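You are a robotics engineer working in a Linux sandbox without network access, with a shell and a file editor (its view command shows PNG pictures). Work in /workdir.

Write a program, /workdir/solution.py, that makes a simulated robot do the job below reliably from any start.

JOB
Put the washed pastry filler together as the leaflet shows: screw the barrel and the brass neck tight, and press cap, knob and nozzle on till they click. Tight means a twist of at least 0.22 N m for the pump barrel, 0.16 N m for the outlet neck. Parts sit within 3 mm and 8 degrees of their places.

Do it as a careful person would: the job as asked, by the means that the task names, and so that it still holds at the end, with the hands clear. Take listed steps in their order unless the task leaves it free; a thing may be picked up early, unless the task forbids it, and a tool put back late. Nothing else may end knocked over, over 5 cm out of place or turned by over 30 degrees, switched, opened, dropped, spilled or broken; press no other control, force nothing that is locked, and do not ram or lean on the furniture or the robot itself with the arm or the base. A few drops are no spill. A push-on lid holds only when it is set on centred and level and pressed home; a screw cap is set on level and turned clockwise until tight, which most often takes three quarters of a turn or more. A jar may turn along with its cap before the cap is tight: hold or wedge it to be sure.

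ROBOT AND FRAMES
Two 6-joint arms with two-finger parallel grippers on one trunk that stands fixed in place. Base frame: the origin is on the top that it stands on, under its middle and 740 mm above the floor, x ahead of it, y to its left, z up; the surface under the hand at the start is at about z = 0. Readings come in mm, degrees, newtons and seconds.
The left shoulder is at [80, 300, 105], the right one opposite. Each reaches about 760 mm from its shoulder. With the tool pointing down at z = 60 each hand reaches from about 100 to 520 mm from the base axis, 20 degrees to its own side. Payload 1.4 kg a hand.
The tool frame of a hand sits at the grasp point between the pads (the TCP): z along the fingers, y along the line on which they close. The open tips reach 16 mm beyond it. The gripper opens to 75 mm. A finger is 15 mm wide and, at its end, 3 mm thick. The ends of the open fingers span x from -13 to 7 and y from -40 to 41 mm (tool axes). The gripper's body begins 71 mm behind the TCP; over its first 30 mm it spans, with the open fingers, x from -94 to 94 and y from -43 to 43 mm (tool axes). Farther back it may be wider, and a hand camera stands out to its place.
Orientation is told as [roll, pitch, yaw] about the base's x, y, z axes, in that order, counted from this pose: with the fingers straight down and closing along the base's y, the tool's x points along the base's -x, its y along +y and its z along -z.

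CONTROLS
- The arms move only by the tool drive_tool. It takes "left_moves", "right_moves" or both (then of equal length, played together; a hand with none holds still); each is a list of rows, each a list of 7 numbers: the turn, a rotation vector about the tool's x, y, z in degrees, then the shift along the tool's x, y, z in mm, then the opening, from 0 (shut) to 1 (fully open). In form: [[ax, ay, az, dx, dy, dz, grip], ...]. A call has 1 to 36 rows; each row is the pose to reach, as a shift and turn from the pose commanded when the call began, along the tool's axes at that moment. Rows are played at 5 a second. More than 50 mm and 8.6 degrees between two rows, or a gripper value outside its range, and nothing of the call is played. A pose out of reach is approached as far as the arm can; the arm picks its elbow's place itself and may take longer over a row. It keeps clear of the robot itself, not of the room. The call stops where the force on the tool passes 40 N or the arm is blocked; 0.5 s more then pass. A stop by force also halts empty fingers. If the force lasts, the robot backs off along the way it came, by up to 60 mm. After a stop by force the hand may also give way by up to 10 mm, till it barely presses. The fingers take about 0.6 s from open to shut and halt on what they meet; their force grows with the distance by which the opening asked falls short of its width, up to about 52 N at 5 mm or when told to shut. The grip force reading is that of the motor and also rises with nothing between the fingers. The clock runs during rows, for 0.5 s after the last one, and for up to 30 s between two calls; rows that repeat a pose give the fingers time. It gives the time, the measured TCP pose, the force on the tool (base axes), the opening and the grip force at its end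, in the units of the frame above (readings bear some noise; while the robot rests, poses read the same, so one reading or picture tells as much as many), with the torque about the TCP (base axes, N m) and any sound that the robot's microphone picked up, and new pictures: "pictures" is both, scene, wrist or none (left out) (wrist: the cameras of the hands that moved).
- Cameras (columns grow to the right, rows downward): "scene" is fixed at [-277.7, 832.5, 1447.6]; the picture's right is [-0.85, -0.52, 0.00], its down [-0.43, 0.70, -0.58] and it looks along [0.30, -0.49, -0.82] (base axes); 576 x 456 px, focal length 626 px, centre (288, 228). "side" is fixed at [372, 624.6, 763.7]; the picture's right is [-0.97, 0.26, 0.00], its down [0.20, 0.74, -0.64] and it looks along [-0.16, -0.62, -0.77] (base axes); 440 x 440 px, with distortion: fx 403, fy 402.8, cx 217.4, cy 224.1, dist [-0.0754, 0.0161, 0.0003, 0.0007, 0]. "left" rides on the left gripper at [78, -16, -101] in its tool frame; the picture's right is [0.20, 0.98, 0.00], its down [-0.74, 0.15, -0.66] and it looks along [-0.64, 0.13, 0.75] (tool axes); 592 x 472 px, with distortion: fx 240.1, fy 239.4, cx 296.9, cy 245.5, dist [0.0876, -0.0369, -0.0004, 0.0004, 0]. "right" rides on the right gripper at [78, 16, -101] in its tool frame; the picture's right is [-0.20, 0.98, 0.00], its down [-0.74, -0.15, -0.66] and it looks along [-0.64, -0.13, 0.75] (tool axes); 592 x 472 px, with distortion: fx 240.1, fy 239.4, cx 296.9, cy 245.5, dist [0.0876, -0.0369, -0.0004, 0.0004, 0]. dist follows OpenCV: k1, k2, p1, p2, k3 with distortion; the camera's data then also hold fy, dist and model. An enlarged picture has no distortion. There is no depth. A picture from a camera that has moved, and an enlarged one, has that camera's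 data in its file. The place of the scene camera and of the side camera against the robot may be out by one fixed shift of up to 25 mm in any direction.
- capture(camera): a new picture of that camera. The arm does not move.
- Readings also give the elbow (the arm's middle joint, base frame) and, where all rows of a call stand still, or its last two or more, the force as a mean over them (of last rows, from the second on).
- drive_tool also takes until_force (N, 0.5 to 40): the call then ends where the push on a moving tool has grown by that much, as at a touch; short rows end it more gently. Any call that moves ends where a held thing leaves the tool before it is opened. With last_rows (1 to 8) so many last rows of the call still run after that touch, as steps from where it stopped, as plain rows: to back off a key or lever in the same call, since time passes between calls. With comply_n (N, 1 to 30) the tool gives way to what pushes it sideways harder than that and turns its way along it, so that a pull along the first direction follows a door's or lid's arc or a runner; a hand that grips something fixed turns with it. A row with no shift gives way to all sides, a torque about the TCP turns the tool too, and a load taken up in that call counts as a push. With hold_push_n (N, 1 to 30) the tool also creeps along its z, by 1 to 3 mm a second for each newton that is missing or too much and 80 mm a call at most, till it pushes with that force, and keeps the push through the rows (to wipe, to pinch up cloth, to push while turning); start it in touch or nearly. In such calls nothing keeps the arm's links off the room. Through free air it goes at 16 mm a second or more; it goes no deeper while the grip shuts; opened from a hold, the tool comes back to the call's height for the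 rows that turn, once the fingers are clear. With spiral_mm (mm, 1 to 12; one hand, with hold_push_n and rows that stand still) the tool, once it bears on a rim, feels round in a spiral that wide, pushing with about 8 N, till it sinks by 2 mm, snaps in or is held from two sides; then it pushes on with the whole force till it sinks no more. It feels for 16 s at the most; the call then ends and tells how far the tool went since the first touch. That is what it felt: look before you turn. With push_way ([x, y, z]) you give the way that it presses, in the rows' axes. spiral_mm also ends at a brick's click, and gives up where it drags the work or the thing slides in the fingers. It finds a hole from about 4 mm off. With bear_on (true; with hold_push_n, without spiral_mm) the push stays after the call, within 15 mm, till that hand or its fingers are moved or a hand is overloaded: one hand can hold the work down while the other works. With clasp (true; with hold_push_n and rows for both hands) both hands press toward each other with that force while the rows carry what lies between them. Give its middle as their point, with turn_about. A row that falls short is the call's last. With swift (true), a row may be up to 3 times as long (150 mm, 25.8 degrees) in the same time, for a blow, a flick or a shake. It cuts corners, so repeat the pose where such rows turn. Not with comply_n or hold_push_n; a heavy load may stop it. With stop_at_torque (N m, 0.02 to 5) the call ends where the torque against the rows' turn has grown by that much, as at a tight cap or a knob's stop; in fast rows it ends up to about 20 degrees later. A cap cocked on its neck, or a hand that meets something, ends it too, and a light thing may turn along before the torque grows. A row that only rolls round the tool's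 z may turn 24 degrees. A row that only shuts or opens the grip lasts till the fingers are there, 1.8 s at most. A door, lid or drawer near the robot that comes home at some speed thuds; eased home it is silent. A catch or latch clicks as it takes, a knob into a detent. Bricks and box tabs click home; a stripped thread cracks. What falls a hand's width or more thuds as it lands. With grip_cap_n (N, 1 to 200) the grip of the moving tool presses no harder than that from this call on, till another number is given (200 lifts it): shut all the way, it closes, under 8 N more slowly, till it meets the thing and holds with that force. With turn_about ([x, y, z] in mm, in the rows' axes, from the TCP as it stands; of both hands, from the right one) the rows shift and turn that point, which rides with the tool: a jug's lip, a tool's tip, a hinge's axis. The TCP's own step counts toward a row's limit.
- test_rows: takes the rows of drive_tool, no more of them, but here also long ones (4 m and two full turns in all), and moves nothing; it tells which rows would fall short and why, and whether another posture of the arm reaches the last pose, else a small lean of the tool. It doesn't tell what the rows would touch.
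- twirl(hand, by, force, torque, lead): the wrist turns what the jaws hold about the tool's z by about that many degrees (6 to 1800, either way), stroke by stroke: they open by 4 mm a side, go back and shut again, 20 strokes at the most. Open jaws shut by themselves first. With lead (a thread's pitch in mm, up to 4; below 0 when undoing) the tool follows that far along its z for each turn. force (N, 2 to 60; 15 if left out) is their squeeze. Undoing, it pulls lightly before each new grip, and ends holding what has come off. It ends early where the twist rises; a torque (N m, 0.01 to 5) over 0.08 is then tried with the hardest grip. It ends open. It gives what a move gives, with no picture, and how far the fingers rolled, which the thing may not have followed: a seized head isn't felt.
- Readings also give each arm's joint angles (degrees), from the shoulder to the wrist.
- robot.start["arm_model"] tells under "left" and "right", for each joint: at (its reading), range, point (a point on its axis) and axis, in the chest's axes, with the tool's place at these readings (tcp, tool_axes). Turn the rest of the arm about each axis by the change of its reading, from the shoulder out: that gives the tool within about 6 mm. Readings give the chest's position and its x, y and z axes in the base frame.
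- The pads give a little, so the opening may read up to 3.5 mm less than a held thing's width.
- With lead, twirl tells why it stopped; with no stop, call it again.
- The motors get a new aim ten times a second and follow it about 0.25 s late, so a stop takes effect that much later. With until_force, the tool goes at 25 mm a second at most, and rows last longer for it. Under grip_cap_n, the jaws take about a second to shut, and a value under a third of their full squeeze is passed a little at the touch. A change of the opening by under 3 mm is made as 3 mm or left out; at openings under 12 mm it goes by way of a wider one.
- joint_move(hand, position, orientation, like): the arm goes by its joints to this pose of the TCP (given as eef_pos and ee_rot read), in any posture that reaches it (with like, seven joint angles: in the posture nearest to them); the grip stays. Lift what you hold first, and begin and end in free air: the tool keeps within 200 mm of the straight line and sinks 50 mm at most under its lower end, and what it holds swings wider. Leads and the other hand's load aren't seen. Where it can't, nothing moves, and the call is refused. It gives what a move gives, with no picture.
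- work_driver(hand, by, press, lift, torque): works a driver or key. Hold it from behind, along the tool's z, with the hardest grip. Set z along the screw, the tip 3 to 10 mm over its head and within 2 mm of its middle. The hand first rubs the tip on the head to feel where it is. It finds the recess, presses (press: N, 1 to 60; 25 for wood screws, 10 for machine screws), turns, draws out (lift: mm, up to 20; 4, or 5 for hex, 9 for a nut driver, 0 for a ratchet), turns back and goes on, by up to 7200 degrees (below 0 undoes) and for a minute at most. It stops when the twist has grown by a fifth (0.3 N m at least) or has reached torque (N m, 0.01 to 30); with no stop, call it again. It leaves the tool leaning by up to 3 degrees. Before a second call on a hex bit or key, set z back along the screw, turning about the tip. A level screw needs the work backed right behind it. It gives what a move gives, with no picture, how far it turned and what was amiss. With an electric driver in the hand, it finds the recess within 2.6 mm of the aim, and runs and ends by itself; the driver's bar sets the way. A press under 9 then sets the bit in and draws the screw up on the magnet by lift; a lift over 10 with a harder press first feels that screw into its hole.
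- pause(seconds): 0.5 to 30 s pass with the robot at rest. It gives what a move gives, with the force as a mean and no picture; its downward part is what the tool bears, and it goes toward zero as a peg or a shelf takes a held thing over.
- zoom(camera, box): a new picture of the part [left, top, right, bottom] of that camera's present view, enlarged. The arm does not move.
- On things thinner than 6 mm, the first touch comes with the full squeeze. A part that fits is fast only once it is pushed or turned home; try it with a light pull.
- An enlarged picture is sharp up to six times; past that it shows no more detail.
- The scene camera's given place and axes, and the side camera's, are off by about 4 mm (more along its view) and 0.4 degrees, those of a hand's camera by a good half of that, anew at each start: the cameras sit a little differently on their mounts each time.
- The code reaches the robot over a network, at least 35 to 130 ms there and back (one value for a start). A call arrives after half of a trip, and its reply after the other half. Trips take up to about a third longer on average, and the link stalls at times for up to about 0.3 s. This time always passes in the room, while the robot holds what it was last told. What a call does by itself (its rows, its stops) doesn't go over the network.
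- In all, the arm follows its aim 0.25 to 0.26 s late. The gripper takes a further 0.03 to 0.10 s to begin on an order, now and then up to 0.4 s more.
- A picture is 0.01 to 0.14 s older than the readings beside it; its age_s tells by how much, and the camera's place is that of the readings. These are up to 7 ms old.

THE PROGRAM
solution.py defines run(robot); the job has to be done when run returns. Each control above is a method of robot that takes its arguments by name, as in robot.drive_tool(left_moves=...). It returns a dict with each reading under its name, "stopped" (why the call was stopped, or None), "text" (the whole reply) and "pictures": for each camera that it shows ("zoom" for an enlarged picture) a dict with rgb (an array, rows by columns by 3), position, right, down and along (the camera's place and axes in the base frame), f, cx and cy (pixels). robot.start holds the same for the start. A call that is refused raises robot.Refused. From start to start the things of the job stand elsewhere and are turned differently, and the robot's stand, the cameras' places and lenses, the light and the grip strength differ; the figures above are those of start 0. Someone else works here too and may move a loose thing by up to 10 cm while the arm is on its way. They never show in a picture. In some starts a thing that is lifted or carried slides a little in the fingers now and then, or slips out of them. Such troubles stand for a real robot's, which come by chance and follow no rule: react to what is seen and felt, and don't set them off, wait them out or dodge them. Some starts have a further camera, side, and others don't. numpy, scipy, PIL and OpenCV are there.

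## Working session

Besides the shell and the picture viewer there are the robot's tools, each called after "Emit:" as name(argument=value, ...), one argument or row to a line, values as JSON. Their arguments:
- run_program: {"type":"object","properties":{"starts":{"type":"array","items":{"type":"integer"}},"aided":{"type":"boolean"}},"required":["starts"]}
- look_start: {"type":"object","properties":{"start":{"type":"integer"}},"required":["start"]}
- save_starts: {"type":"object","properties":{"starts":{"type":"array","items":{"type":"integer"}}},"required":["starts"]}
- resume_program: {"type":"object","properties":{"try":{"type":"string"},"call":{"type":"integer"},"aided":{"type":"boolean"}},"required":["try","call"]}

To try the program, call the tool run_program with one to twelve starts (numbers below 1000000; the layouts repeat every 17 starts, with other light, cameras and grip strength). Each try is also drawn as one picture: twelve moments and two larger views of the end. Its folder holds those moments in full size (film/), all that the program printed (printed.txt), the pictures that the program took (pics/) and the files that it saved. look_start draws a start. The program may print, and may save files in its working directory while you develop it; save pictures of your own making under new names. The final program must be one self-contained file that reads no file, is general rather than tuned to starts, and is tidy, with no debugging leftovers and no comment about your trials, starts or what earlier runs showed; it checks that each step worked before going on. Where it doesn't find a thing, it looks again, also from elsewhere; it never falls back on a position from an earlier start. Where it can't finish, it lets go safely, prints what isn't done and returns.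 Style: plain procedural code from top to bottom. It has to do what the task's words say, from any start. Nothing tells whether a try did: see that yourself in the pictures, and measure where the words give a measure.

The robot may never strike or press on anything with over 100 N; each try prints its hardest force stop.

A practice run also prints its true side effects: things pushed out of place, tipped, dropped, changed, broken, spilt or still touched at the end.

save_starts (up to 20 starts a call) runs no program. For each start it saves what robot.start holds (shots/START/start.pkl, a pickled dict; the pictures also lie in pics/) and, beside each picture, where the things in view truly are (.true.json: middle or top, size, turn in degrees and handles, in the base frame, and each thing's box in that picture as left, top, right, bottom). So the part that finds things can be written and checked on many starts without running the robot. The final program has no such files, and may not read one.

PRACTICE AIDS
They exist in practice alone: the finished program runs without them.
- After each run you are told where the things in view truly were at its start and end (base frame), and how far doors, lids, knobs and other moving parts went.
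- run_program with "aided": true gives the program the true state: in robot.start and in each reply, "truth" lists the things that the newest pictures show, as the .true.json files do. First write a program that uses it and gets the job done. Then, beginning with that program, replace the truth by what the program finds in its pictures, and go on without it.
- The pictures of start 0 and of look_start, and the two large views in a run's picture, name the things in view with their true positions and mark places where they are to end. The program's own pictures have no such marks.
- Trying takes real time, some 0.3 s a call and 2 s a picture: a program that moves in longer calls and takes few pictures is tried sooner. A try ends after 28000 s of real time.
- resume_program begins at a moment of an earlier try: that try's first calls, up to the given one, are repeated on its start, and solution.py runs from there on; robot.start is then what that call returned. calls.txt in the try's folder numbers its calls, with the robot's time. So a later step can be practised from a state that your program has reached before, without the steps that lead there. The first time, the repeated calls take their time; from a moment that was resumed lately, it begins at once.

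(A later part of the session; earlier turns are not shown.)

```bash
cd /workdir; ls; wc -l src/*.py; cat src/g_survey.py
```

```text
build.py
dev
exp
pics
runs
shots
solution.py
src
src_bak10
src_bak2
src_bak3
src_bak4
src_bak5
src_bak6
src_bak7
src_bak8
src_bak9
start0
    95 src/a_head.py
   234 src/b_shapes.py
   239 src/c_arm.py
   431 src/d_see.py
   169 src/e_room.py
   123 src/f_move.py
   250 src/g_survey.py
   278 src/h_plan.py
   154 src/i_handle.py
   347 src/j_fit.py
  2320 total
# ---------------------------------------------------------------- looking round

# The middle of the table in front of the robot, and the box of a hand camera's view that shows the fingertips.
AHEAD = (350, 0)
FINGER_BOX = (198, 140, 395, 297)
# A fixture stands flat on the table, so that its pose is unsure only along that and about the upright.
FLAT = (0.1, 0.05, 0.05)


def go_and_see(w, arm, target, distance, **wishes):
    """Takes the arm's camera to a view of the target. Says whether it got there."""
    take_turn(w, arm)
    return any(travel(w, arm, q) for q in islice(views_of(w, arm, target, distance, **wishes), 6))


def enlarged(w, arm, target, half):
    """A picture that shows so many mm round the target."""
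    at = carry(inverse(camera_pose(w, arm)), target)
    size = np.clip(half * arm.lens.focal[1] / at[2] * 2 / arm.lens.size[1], 0.2, 0.99) * arm.lens.size
    corner = np.clip(project(arm.lens, at)[0] - size / 2, 0, arm.lens.size - size)
    return picture(w, arm, np.r_[corner, corner + size])


def ways_to(pics, point):
    """The directions from a point to where the pictures were taken."""
    return [pic.pose[:3, 3] - point for pic in pics]


def look(w, arm, target, half):
    """An enlarged picture, by which the arm takes its bearings on the base, the boards and the fitted parts."""
    pic = enlarged(w, arm, target, half)
    base, doubt = follow(w, pic, w.base), w.P.copy()
    if base.in_view and not base.good:
        allow_bending(w, arm, 0.6)
        base = follow(w, pic, w.base, 0.42)
        log('  base?', base.match)  #DEV
        w.P = w.P if base.good else doubt
    w.base_missed = 0 if base.good else w.base_missed + (base.in_view and base.match < 0.17)
    marks = [thing for thing in placed(w) if thing.name in BOARDS or thing.fitted]
    pic.marks = base.good + sum(follow(w, pic, thing).good for thing in marks)
    return pic


def first_glance(w, aside):
    """The rough pose of the base, or None, and the places of the boards, from pictures taken high over the table."""
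    pics, boards = [], []
    for arm, side in zip(w.arms.values(), (1, -1)):
        if not parked(arm):
            drive(w, arm, [arm.q - [0, 15, 0, 0, 0, 0]])
        for swing, gap in ((-45, 24), (-10, 50), (25, 75)):
            drive(w, arm, [np.array([side * (swing + aside), -22, 102, 85 - aside / 2, 0, 0.0])], grip=gap)
            pics.append(picture(w, arm))
            follow_fingers(w, picture(w, arm, FINGER_BOX))
        drive(w, arm, [PARK[arm.name]])
    for score, T in guesses(w, w.things['pump board'], pics, [AHEAD], 700):
        if score > 0.3 and len(boards) < 2 and all(length(T[:3, 3] - other) > 220 for other in boards):
            boards.append(T[:3, 3])
    centre, radius = (np.mean(boards, 0), 160) if len(boards) == 2 else (AHEAD, 600)
    bases = guesses(w, w.base, pics, [centre], radius)
    return bases[0][1] if bases else None, boards


def overlook(w, arm, near, avoid=()):
    """A picture of a place from high above it, or None."""
    return enlarged(w, arm, near, 190) if go_and_see(w, arm, near, 320, floor=150, avoid=avoid) else None


def suppose(w, thing, pic, near):
    """How well the base or a board fits the picture near a point, and its pose there. Nothing is learnt from it."""
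    kept = thing.T, w.P.copy()
    found = find(w, thing, [pic], [near], 140, 0.2) if pic else 0, thing.T
    thing.T, w.P = kept
    return found


def pin_down(w, arm, thing, near, moved=np.inf):
    """Finds the base or a board near a point, and sets the arm's bearings by it. Says whether it was found.

    If it was known, it is placed anew only where it has moved by so many mm or degrees."""
    pics = []
    for least in (0.53, 0.45, 0.35):
        pic = overlook(w, arm, near, ways_to(pics, near))
        score, T = suppose(w, thing, pic, near)
        log('pin', arm.name, thing.name, score)  #DEV
        if score > least:
            if thing.T is None or length(unscrew(inverse(thing.T) @ flat(T))) > moved:
                put(w, thing, flat(T), [30, 30, *FLAT, 8])
            if follow(w, pic, thing, 0.3, start=inverse(pic.pose) @ T).good:
                return True
        if pic:
            pics.append(pic)
    return False


def keep_room_for_leaflet(w, base):
    """Keeps the arms out of the room behind the base until the leaflet has been seen there."""
    behind = flat(base) @ turn(2, 180 * (base[:2, 1] @ base[:2, 3] < 0))
    put(w, w.things['leaflet'], behind @ shift(0, LEAFLET, 0))


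def find_fixtures(w, aside):
    """Finds the base and the boards afresh, with the first glance turned aside. Says whether all were found."""
    for name in (*GROUNDS, 'leaflet'):
        put(w, w.things[name], None)
    base, places = first_glance(w, aside)
    if base is None:
        return False
    near, boards, scores = base[:3, 3], [w.things[name] for name in BOARDS], np.zeros((2, 2))
    keep_room_for_leaflet(w, base)
    for arm in sorted(w.arms.values(), key=lambda arm: length(arm.foot[:3, 3] - near)):
        if not pin_down(w, arm, w.base, near + 30 * UP):
            return False
        keep_room_for_leaflet(w, w.base.T)
    # The boards look much alike, so they are told apart by the pairing that fits best.
    for i, place in enumerate(places):
        pic = overlook(w, nearest_arm(w, place - near), place)
        scores[i] = [max(suppose(w, board, pic, place)[0], 0.35) for board in boards]
    log('boards', scores)  #DEV
    for board, place in zip(boards if np.trace(scores) > np.trace(scores[::-1]) else boards[::-1], places):
        pin_down(w, nearest_arm(w, place - near), board, place)
    return all(board.T is not None for board in boards)


def find_base_again(w):
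    """Looks for the base round where it stood, after pictures that should have shown it there did not."""
    along, near, w.base_missed = w.base.T[:3, 0], middle_of(w, w.base), 0
    pin_down(w, nearest_arm(w, near), w.base, near, 12)
    w.base.T = w.base.T @ turn(2, 180 * (along @ w.base.T[:3, 0] < 0))
    log('base again', w.base.T[:3, 3], w.base.T[:3, 0], TRUE.get('base'))  #DEV


def table_spots(w, along=700, ahead=375, behind=425):
    """Spots within reach on the table: so far to either side of the base, toward the wall and toward the robot."""
    spots = np.stack(np.meshgrid(np.arange(-along, along + 1, 50), np.arange(-behind, ahead + 1, 50), 20), -1)
    spots = carry(w.base.T, spots.reshape(-1, 3))
    return spots[[length(spot - nearest_arm(w, spot).foot[:3, 3]) < 750 for spot in spots]]


def scan(w, spots):
    """Pictures that show each of the spots about three times, taken by the nearer arm."""
    spots = spots[room_round(w, spots[:, None] + 8 * UP, np.zeros(1))[:, 0] > 0]
    pics, need = [], np.full(len(spots), 3.0)
    near = np.exp(-(length(spots[:, None] - spots) / 130) ** 2)
    for arm in w.arms.values():
        mine = np.array([nearest_arm(w, spot) is arm for spot in spots])
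        for _ in range(8):
            wish = near @ (need * mine) ** 2
            if wish.max(initial=0) < 2.5:
                break
            target = spots[wish.argmax()]
            if go_and_see(w, arm, target, 320, floor=150, avoid=ways_to(pics[-2:], target)):
                pic = look(w, arm, target, 190)
                need -= shows(pic, blockers_of(w, pic), spots) & (length(spots - pic.pose[:3, 3]) < 550)
                pic.from_base = inverse(w.base.T) @ pic.pose
                pics.append(pic)
            need = np.maximum(need - 0.4 * near[wish.argmax()], 0)
    for pic in pics:
        pic.pose = w.base.T @ pic.from_base
    return pics


def find_leaflet(w):
    """Finds the leaflet by its front corners. If it isn't seen, the room that is kept for it stays."""
    leaflet, pics = w.things['leaflet'], []
    for corner in carry(leaflet.T, [(-190, -100, 0), (190, -100, 0)]):
        arm = nearest_arm(w, corner)
        if go_and_see(w, arm, corner, 320, floor=150):
            pics.append(look(w, arm, corner, 190))
    dump(w, pics, 'leaflet')  #DEV
    if not best_of(w, leaflet, leaflet.T @ shift(np.arange(-75, 76, 25), 0, 0), pics, [18, 12, *FLAT, 2], 0.35):
        keep_room_for_leaflet(w, w.base.T)
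    log('leaflet', unscrew(inverse(w.base.T) @ leaflet.T)[[0, 1, 5]], TRUE.get('leaflet'), TRUE.get('base'))  #DEV


def survey(w):
    """Finds the loose parts round the base and the boards."""
    pics = [pic for pic in scan(w, table_spots(w, 450, 200, 200)) if pic.marks]
    dump(w, pics)  #DEV
    for thing in w.things.values():
        if thing.name not in FIXTURES:
            find(w, thing, pics, table_spots(w, 450, 200, 250), 50, 0.3)
            log(thing.name, true_error(w, thing))  #DEV


def close_looks(w, point, distance, half, slants, avoid=()):
    """Pictures of a place from several sides, if possible from other directions than those to avoid."""
    arm, pics = nearest_arm(w, point), []
    for slant in slants:
        if go_and_see(w, arm, point, distance, slant=slant, avoid=[*avoid, *ways_to(pics, point)]):
            pics.append(look(w, arm, point, half))
    return pics


def look_alikes(thing):
    """The pose of a thing, and those that are easily taken for it."""
    if thing.kind == 'cage':
        return [thing.T @ turn(2, spin) for spin in (0, 45, 90, 135)]
    if thing.kind in ('knob', 'cap', 'collar', 'neck'):
        return [thing.T, upside_down(thing.body, thing.T)]
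    return [thing.T]


def examine(w, thing, likely=()):
    """Finds out from close by exactly how a loose thing lies, with likely poses in mind. Says whether it is there."""
    body, point = thing.body, middle_of(w, thing)
    poses = [thing.T, at_rest(w, body, point), *likely]
    pics = close_looks(w, point, 170 + body.size, 70 + body.size, (15, 45), thing.seen_from)
    thing.seen_from = ways_to(pics, point)
    if pics and find(w, thing, pics, [point], 30):
        poses += look_alikes(thing)
    if not best_of(w, thing, poses, pics, [3, 3, 3, 7, 7, 15], 0.35):
        log('inspect', thing.name, point, 0)  #DEV
        for i, pic in enumerate(pics): snap(w, pic, thing.name + '_i%d' % i)  #DEV
        return False
    if thing.kind == 'barrel': log('ribs', ribs(pics, thing.T))  #DEV
    if thing.kind == 'barrel' and ribs(pics, thing.T) < 0:
        put(w, thing, upside_down(body, thing.T), [1.2, 1.2, 1.2, 3, 3, 6])
    log('inspect', thing.name, point, true_error(w, thing))  #DEV
    for i, pic in enumerate(pics): snap(w, pic, thing.name + '_i%d' % i)  #DEV
    # It can't reach into the ground or the wall.
    corners = carry(thing.T, body.skin)
    lowest = corners[corners[:, 2].argmin()]
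    sunk = np.clip(ground_at(w, lowest) - lowest[2], 0, 4) * (thing.kind != 'ball')
    beyond = np.clip(-before_wall(w, corners).min(), 0, 6)
    thing.T = pose(at=sunk * UP - beyond * w.base.T[:3, 1]) @ thing.T
    return True


def locate(w, thing):
    """Finds out how a loose thing lies; searches in wider and wider rings if it is gone. Says whether it was found."""
    point = middle_of(w, w.base if thing.T is None else thing)
    if thing.T is not None and examine(w, thing):
        return True
    spots = table_spots(w)
    away = length((spots - point)[:, :2])
    for near, far in ((0, 170), (140, 400), (370, 2000), (0, 400)):
        ring, found = spots[(away >= near) & (away < far)], False
        pics = scan(w, ring) if len(ring) else []
        log('search', thing.name, near, far, len(pics), TRUE.get(thing.name))  #DEV
        dump(w, pics, 'search%d' % DEV.n)  #DEV
        while pics and not found and len(thing.not_at) < 3 and find(w, thing, pics, ring, 40, 0.3):
            place = middle_of(w, thing)
            found = examine(w, thing)
            thing.not_at.append(place)
        thing.not_at = []
        if found:
            return True
    return False
```

```bash
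cd /workdir; cat src/j_fit.py
```

```text
# ---------------------------------------------------------------- fitting

# The twist in N m that counts as tight: the 0.22 that is asked at most, and room for friction in the reading.
FIRM_TWIST = 0.6


def push(w, arm, tool, force):
    """Lets the pads, held up at a pose of the tool, push straight down with a force."""
    q = joints_for(w, arm, tool)
    frames = chain(q + joint_errors(w, arm, q))
    at, down = carry(frames[-1], 6 * UP), -force * foot_pose(w, arm)[2, :3]
    torques = [sign * np.cross(at - frame[:3, 3], down) @ frame[:3, axis] / 1000
               for frame, (axis, sign) in zip(frames, JOINT_AXES)]
    give = (GIVE + np.maximum(w.x[arm.slots][SAG], 0)) * torques
    return drive(w, arm, [np.clip(goal + give, LOW, HIGH) for goal in in_reach(w, arm, [tool])], rest=2)


def press(w, arm, tool):
    """Pushes the gripped part down harder and harder until it clicks, and eases off."""
    clicks = w.clicks
    for force in (10, 18, 25, 32, 38):
        stopped = push(w, arm, tool, force)['stopped']
        log('  press', force, arm.force, tool_pose(w, arm)[:3, 3] - tool[:3, 3])  #DEV
        if w.clicks > clicks or stopped or arm.force[2] > 30:
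            break
    push(w, arm, tool, 0)


def holding(w, arm, step, spin, height):
    """The pose of the tool that puts the held part in line with its seat, with its lower end at this height."""
    return seat_pose(w, step, height) @ turn(2, spin) @ inverse(arm.load.T)


def bring(w, arm, step):
    """Carries the held part over its seat. Returns the spin at which it is to go in, or None."""
    thing = arm.load
    costs = seat_costs(w, arm, thing, step, inverse(thing.T)[None], np.array([arm.width]), FINE_SPINS, 2.5)[0]
    for i in np.argsort(costs)[:24:6]:
        if np.isfinite(costs[i]) and travel_to(w, arm, holding(w, arm, step, FINE_SPINS[i], hovers(step)[0])):
            return FINE_SPINS[i]
    return None


def line_up(w, arm, step, spin, heights):
    """Brings the held part just over its seat by sight."""
    for height in heights:
        reach(w, arm, holding(w, arm, step, spin, height), 1.5, until_force=22)
        look_in_hand(w, arm, seat_pose(w, step, step.entry)[:3, 3])
        log('  over seat', unscrew(inverse(seat_pose(w, step, height) @ turn(2, spin)) @ place_of(w, arm.load)))  #DEV
        if height > heights[-1] and off_seat(w, arm.load, step) > 2:
            reach(w, arm, holding(w, arm, step, spin, height), 1.2, until_force=22)
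    reach(w, arm, holding(w, arm, step, spin, step.entry + 2), 0.7)


def guide(w, arm, tool, offsets, **options):
    """Leads the tool through these offsets from a pose."""
    drive(w, arm, in_reach(w, arm, pose(at=offsets) @ tool), **options)


def past_rim(w, arm, step):
    """Looks whether the held part has passed the rim of its seat, allowing for an arm that is held up by it."""
    forget_play(w, arm, 0.45)
    look_in_hand(w, arm, seat_pose(w, step, step.entry)[:3, 3])
    depth = step.entry - place_of(w, arm.load)[2, 3]
    log('  depth', depth, arm.force, w.x[arm.slots][PLAY])  #DEV
    forget_play(w, arm)
    return depth > 2.7


def feel_in(w, arm, step, spin):
    """Lowers the held part past the rim of its seat; if it catches, pushes it, then circles. Says whether it is in."""
    rim, down = holding(w, arm, step, spin, step.entry), np.outer(np.linspace(0, -7, 5), UP)
    guide(w, arm, rim, down)
    if past_rim(w, arm, step):
        return True
    push(w, arm, shift(0, 0, -3) @ rim, 9)
    if past_rim(w, arm, step):
        return True
    radii = np.r_[0, np.linspace(1, 4, 20), 2, 0]
    spiral = [(r * np.cos(1.05 * i), r * np.sin(1.05 * i), -2.3) for i, r in enumerate(radii)]
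    guide(w, arm, rim, np.r_[spiral, down[2:]])
    return past_rim(w, arm, step)


def enter(w, arm, step, spin):
    """Lines the held part up and lowers it into its seat, in a few goes. Says whether it went in."""
    for heights, bending in ((hovers(step), 0.25), (hovers(step)[-1:], 0.5)) * 2:
        allow_bending(w, arm, bending)
        line_up(w, arm, step, spin, heights)
        checkpoint(w, step, 'held %d' % spin)  #DEV
        slid_to_tips = inverse(arm.load.T)[2, 3] > arm.pinch + 18
        if slid_to_tips or w.base_missed > 1:
            break
        if step.release >= step.entry or feel_in(w, arm, step, spin):
            way = np.r_[np.arange(0, step.entry - 8 - step.release, 4)[:0:-1], 0]
            guide(w, arm, holding(w, arm, step, spin, step.release), np.outer(way, UP), until_force=16)
            log('  down', place_of(w, arm.load)[2, 3], arm.force)  #DEV
            if place_of(w, arm.load)[2, 3] < step.release + 14:
                return True
    return False


def take_as_seated(w, thing, step, spin=0):
    """Believes a part to be in its seat, until that is checked."""
    height = step.release if step.finish == 'screw' and not thing.fast else step.home
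    spread = [1.5, 1.5, 3, 10, 10, 5] if step.finish == 'sweep' else [0.5, 0.5, 2.5, 1, 1, 5]
    put(w, thing, inverse(w.base.T) @ seat_pose(w, step, height) @ turn(2, spin), spread, fitted=True)


def insert(w, arm, step, spin):
    """Puts the held part into its seat, presses it on if it has to click, and lets go. Keeps it if it won't go in."""
    thing, clicks, stages = arm.load, w.clicks, [step]
    if step.name == 'cap':
        # It has to find the rod first, and then the rim of the barrel.
        stages = [Bag(**dict(vars(step), release=136)), Bag(**dict(vars(step), on='barrel', entry=113.5))]
    if not all(enter(w, arm, stage, spin) for stage in stages):
        slide(w, arm, holding(w, arm, step, spin, hovers(step)[0]))
        return
    if step.finish == 'press' and w.clicks == clicks:
        press(w, arm, holding(w, arm, stages[-1], spin, step.release))
    let_go(w, arm, 10, max(25, thing.body.high[2] + 18 - inverse(thing.T)[2, 3]))
    take_as_seated(w, thing, step, spin)
    thing.fast = step.finish == 'press' and w.clicks > clicks


def tighten(w, plan, seat):
    """Turns the part between the open fingers clockwise, stroke by stroke. Says whether it came to bear a firm twist.

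    The strokes are quick until the twist grows; the next one goes in small steps and reads the twist at each."""
    arm, snug, tight = plan.arm, False, False

    def postures(angles, height=0):
        return in_reach(w, arm, shift(0, 0, height) @ seat @ turn(2, -angles) @ plan.G)

    for _ in range(2200 // plan.stroke):
        set_fingers(w, arm, 0)
        if not holds(arm, plan.width):
            set_fingers(w, arm, plan.width + 12)
            break
        if snug:
            angles = np.arange(5, min(plan.stroke, 45) + 1, 5)
            twists = (drive(w, arm, [q])[arm.name + '_ft_torque'][2] for q in postures(angles, -1.5))
            tight, snug = any(twist > FIRM_TWIST for twist in twists), False
        else:
            angles = np.arange(7.5, plan.stroke + 1, 7.5)
            snug = bool(drive(w, arm, postures(angles, -1.5), stop_at_torque=0.1)['stopped'])
        log('  turn', snug, tight, arm.gap, arm.force, np.array(DEV.last[arm.name + '_ft_torque']), arm.aim - arm.q)  #DEV
        set_fingers(w, arm, plan.width + 12)
        done = angles[np.argmin([length(q - arm.q) for q in postures(angles)] or 0)]
        drive(w, arm, postures(np.r_[np.arange(done, 0, -7.5), 0]))
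        settle(arm)
        if tight:
            break
    return tight


def sweep_rim(w, plan, seat):
    """Closes the fingertips just over the rim from several sides, which tips in a ring that has caught on it."""
    for angle in np.linspace(0, min(plan.stroke, 135), 4):
        for height in (6, 0):
            reach(w, plan.arm, shift(0, 0, height) @ seat @ turn(2, -angle) @ plan.G, 1.2, 2, until_force=22)
        set_fingers(w, plan.arm, plan.width - 5, 8)
        open_fingers(w, plan.arm, plan.width + 12)
        lift(w, plan.arm, 6)


def make_fast(w, thing, step):
    """Comes from above to a part that is in its seat, and screws, presses or sweeps it home."""
    level = step.entry if step.finish == 'sweep' else step.home
    rise = 56 if step.finish == 'screw' else 40
    plan = plan_stroke(w, thing, seat_pose(w, step, level), rise)
    if not plan:
        return
    arm = plan.arm
    log('stroke', arm.name, angle_between(-plan.G[:3, 2], UP), plan.stroke, plan.G[:3, 3])  #DEV
    take_turn(w, arm)
    set_fingers(w, arm, plan.width + 12)
    if not travel_to(w, arm, seat_pose(w, step, level + rise) @ plan.G):
        return
    for heights in ((rise, 20), (0,)):
        seen(w, look(w, arm, middle_of(w, thing), 70), thing)
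        there = all(reach(w, arm, seat_pose(w, step, level + z) @ plan.G, 0.9 + z / 20, until_force=22)
                    for z in heights)
        if not there:
            break
    checkpoint(w, step, 'fast')  #DEV
    seat, thing.fast = seat_pose(w, step, level), there
    if there and step.finish == 'screw':
        thing.fast = tighten(w, plan, seat)
    elif there and step.finish == 'sweep':
        sweep_rim(w, plan, seat)
    elif there:
        set_fingers(w, arm, 0, step.squeeze)
        press(w, arm, seat @ plan.G)
        set_fingers(w, arm, plan.width + 12)
    lift(w, arm, rise)
    take_as_seated(w, thing, step)


# ---------------------------------------------------------------- checking

# From how far off the upright a part in its seat is looked at; those that lie deep in a hole need steep views.
CHECK_SLANTS = {'ball': (0, 5, 10), 'gasket': (28, 20, 35)}


def ball_shows(w, pic, step):
    """Whether a ball covers the dark bore in the middle of a valve seat."""
    points = grid_round((step.x, 0), 22, 1, 8).reshape(-1, 3)
    radius = length(points[:, :2] - (step.x, 0))
    light = sample(pic.lab, project(pic.lens, carry(inverse(pic.pose) @ w.base.T, points))[0])[:, 0]
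    log('  ball', light[radius < 3].mean() / np.median(light[(radius > 5.5) & (radius < 8)]), pic.marks)  #DEV
    return light[radius < 3].mean() > 0.9 * np.median(light[(radius > 5.5) & (radius < 8)])


def askew(w, step):
    """Poses in which a part may have caught on its way into its seat."""
    leans = [np.eye(4), *(turn(2, np.arange(0, 360, 60)) @ turn(1, 15))]
    return [seat_pose(w, step, height) @ lean for height in np.arange(step.entry + 2, step.home, -10) for lean in leans]


def stands_in_seat(w, thing, step):
    """Whether a part is upright in its seat, though perhaps not yet home."""
    T = place_of(w, thing)
    upright, deep = angle_between(T[:3, 2], UP) < 7, T[2, 3] < min(step.entry - 1, step.home + 12)
    return upright and deep and off_seat(w, thing, step) < 4


def shows_in_seat(w, thing, step):
    """Looks from up to three sides whether a part is in its seat."""
    point = middle_of(w, thing)
    for slant in CHECK_SLANTS.get(thing.kind, (40, 25, 55)):
        for pic in close_looks(w, point, 170, 70, [slant]):
            if thing.kind == 'ball':
                if not w.base_missed and ball_shows(w, pic, step):
                    return True
            elif seen(w, pic, thing, 0.45 if thing.kind == 'gasket' else 0.27) and stands_in_seat(w, thing, step):
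                log('  true', place_of(w, thing)[2, 3], TRUE.get(thing.kind), TRUE.get(thing.kind, {}).get('foot_top_z'))  #DEV
                return True
    return False


def is_home(w, thing, step):
    """Checks a part that was put into its seat. If it isn't in there, it counts as loose again."""
    if shows_in_seat(w, thing, step):
        height = place_of(w, thing)[2, 3]
    elif step.finish == 'sweep' and not thing.fast:
        # It may have caught on the rim, so that gets swept first.
        take_as_seated(w, thing, step)
        return False
    else:
        log('LOOSE')  #DEV
        believed = at_rest(w, thing.body, middle_of(w, thing)) if thing.kind == 'ball' else place_of(w, thing)
        put(w, thing, believed)
        if thing.kind == 'ball' or not examine(w, thing, askew(w, step)):
            thing.T, thing.fast = believed, False
            return False
        if not stands_in_seat(w, thing, step):
            thing.fast = False
            return False
        height = thing.T[2, 3]
        take_as_seated(w, thing, step)
    if step.finish == 'sweep':
        # A gasket that lies flat in its hole can only be on the floor of it.
        return True
    return height < step.home + 3.2 and (thing.fast or step.finish == 'set')


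# ---------------------------------------------------------------- the job

def fetch(w, thing, step):
    """Takes a loose part and fits it, or sets it down where it can be taken with a better grip."""
    plan, lay = plan_grip(w, thing, step), thing.T
    if not plan or not pick(w, thing, plan, step):
        return
    arm = plan.arm
    spin = bring(w, arm, step) if plan.direct else None
    if spin is None:
        set_down(w, arm, plan.rests)
    else:
        insert(w, arm, step, spin)
    if arm.load:
        put_back(w, arm, lay)


def do_step(w, step):
    """Fits one part and checks it, and tries again where something goes amiss. Says whether it is home."""
    thing = w.things[step.name]
    for _ in range(10):
        checkpoint(w, step)  #DEV
        if w.base_missed > 1:
            find_base_again(w)
        try:
            if thing.fitted:
                make_fast(w, thing, step)
            elif not locate(w, thing):
                return False
            elif stands_in_seat(w, thing, step) or (step.finish == 'sweep' and off_seat(w, thing, step) < 6):
                take_as_seated(w, thing, step)
            else:
                fetch(w, thing, step)
        except Slipped as slip:
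            print(f'The {thing.kind} slipped out of the fingers; looking for it.')
            log('SLIPPED')  #DEV
            arm = slip.args[0]
            open_fingers(w, arm, arm.width + 10)
            slide(w, arm, raised(tool_pose(w, arm), 30))
            if off_seat(w, thing, step) < 20:
                take_as_seated(w, thing, step)
        if thing.fitted and is_home(w, thing, step):
            return True
    return False


def stand_clear(w):
    """Sets down what is still held and parks both arms."""
    for arm in w.arms.values():
        if arm.load:
            with suppress(Slipped):
                lift(w, arm, 45)
                put_back(w, arm, at_rest(w, arm.load.body, middle_of(w, arm.load)))
    for arm in w.arms.values():
        take_turn(w, arm)


def run(robot):
    """Does the steps in their order. Where one fails, the arms stand clear and take it up afresh, twice at most."""
    robot = Spy(robot)  #DEV
    w, todo, surveyed = new_world(robot), list(STEPS), False
    for aside in (0, 14, 7):
        try:
            # From the second glance on, the base alone will do.
            if not surveyed and (find_fixtures(w, aside) or (aside and w.base.T is not None)):
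                find_leaflet(w)
                survey(w)
                surveyed = True
            while surveyed and todo and do_step(w, todo[0]):
                log('DONE', todo[0].name)  #DEV
                todo.pop(0)
        except Exception as trouble:
            print('Broke off:', repr(trouble))
            import traceback; log('EXCEPTION', traceback.format_exc())  #DEV
        with suppress(robot.Refused):
            stand_clear(w)
        if not todo:
            break
    log('END', len(todo))  #DEV
    print('Not fitted: ' + ', '.join(step.name for step in todo) if todo else 'The pastry filler is assembled.')
```

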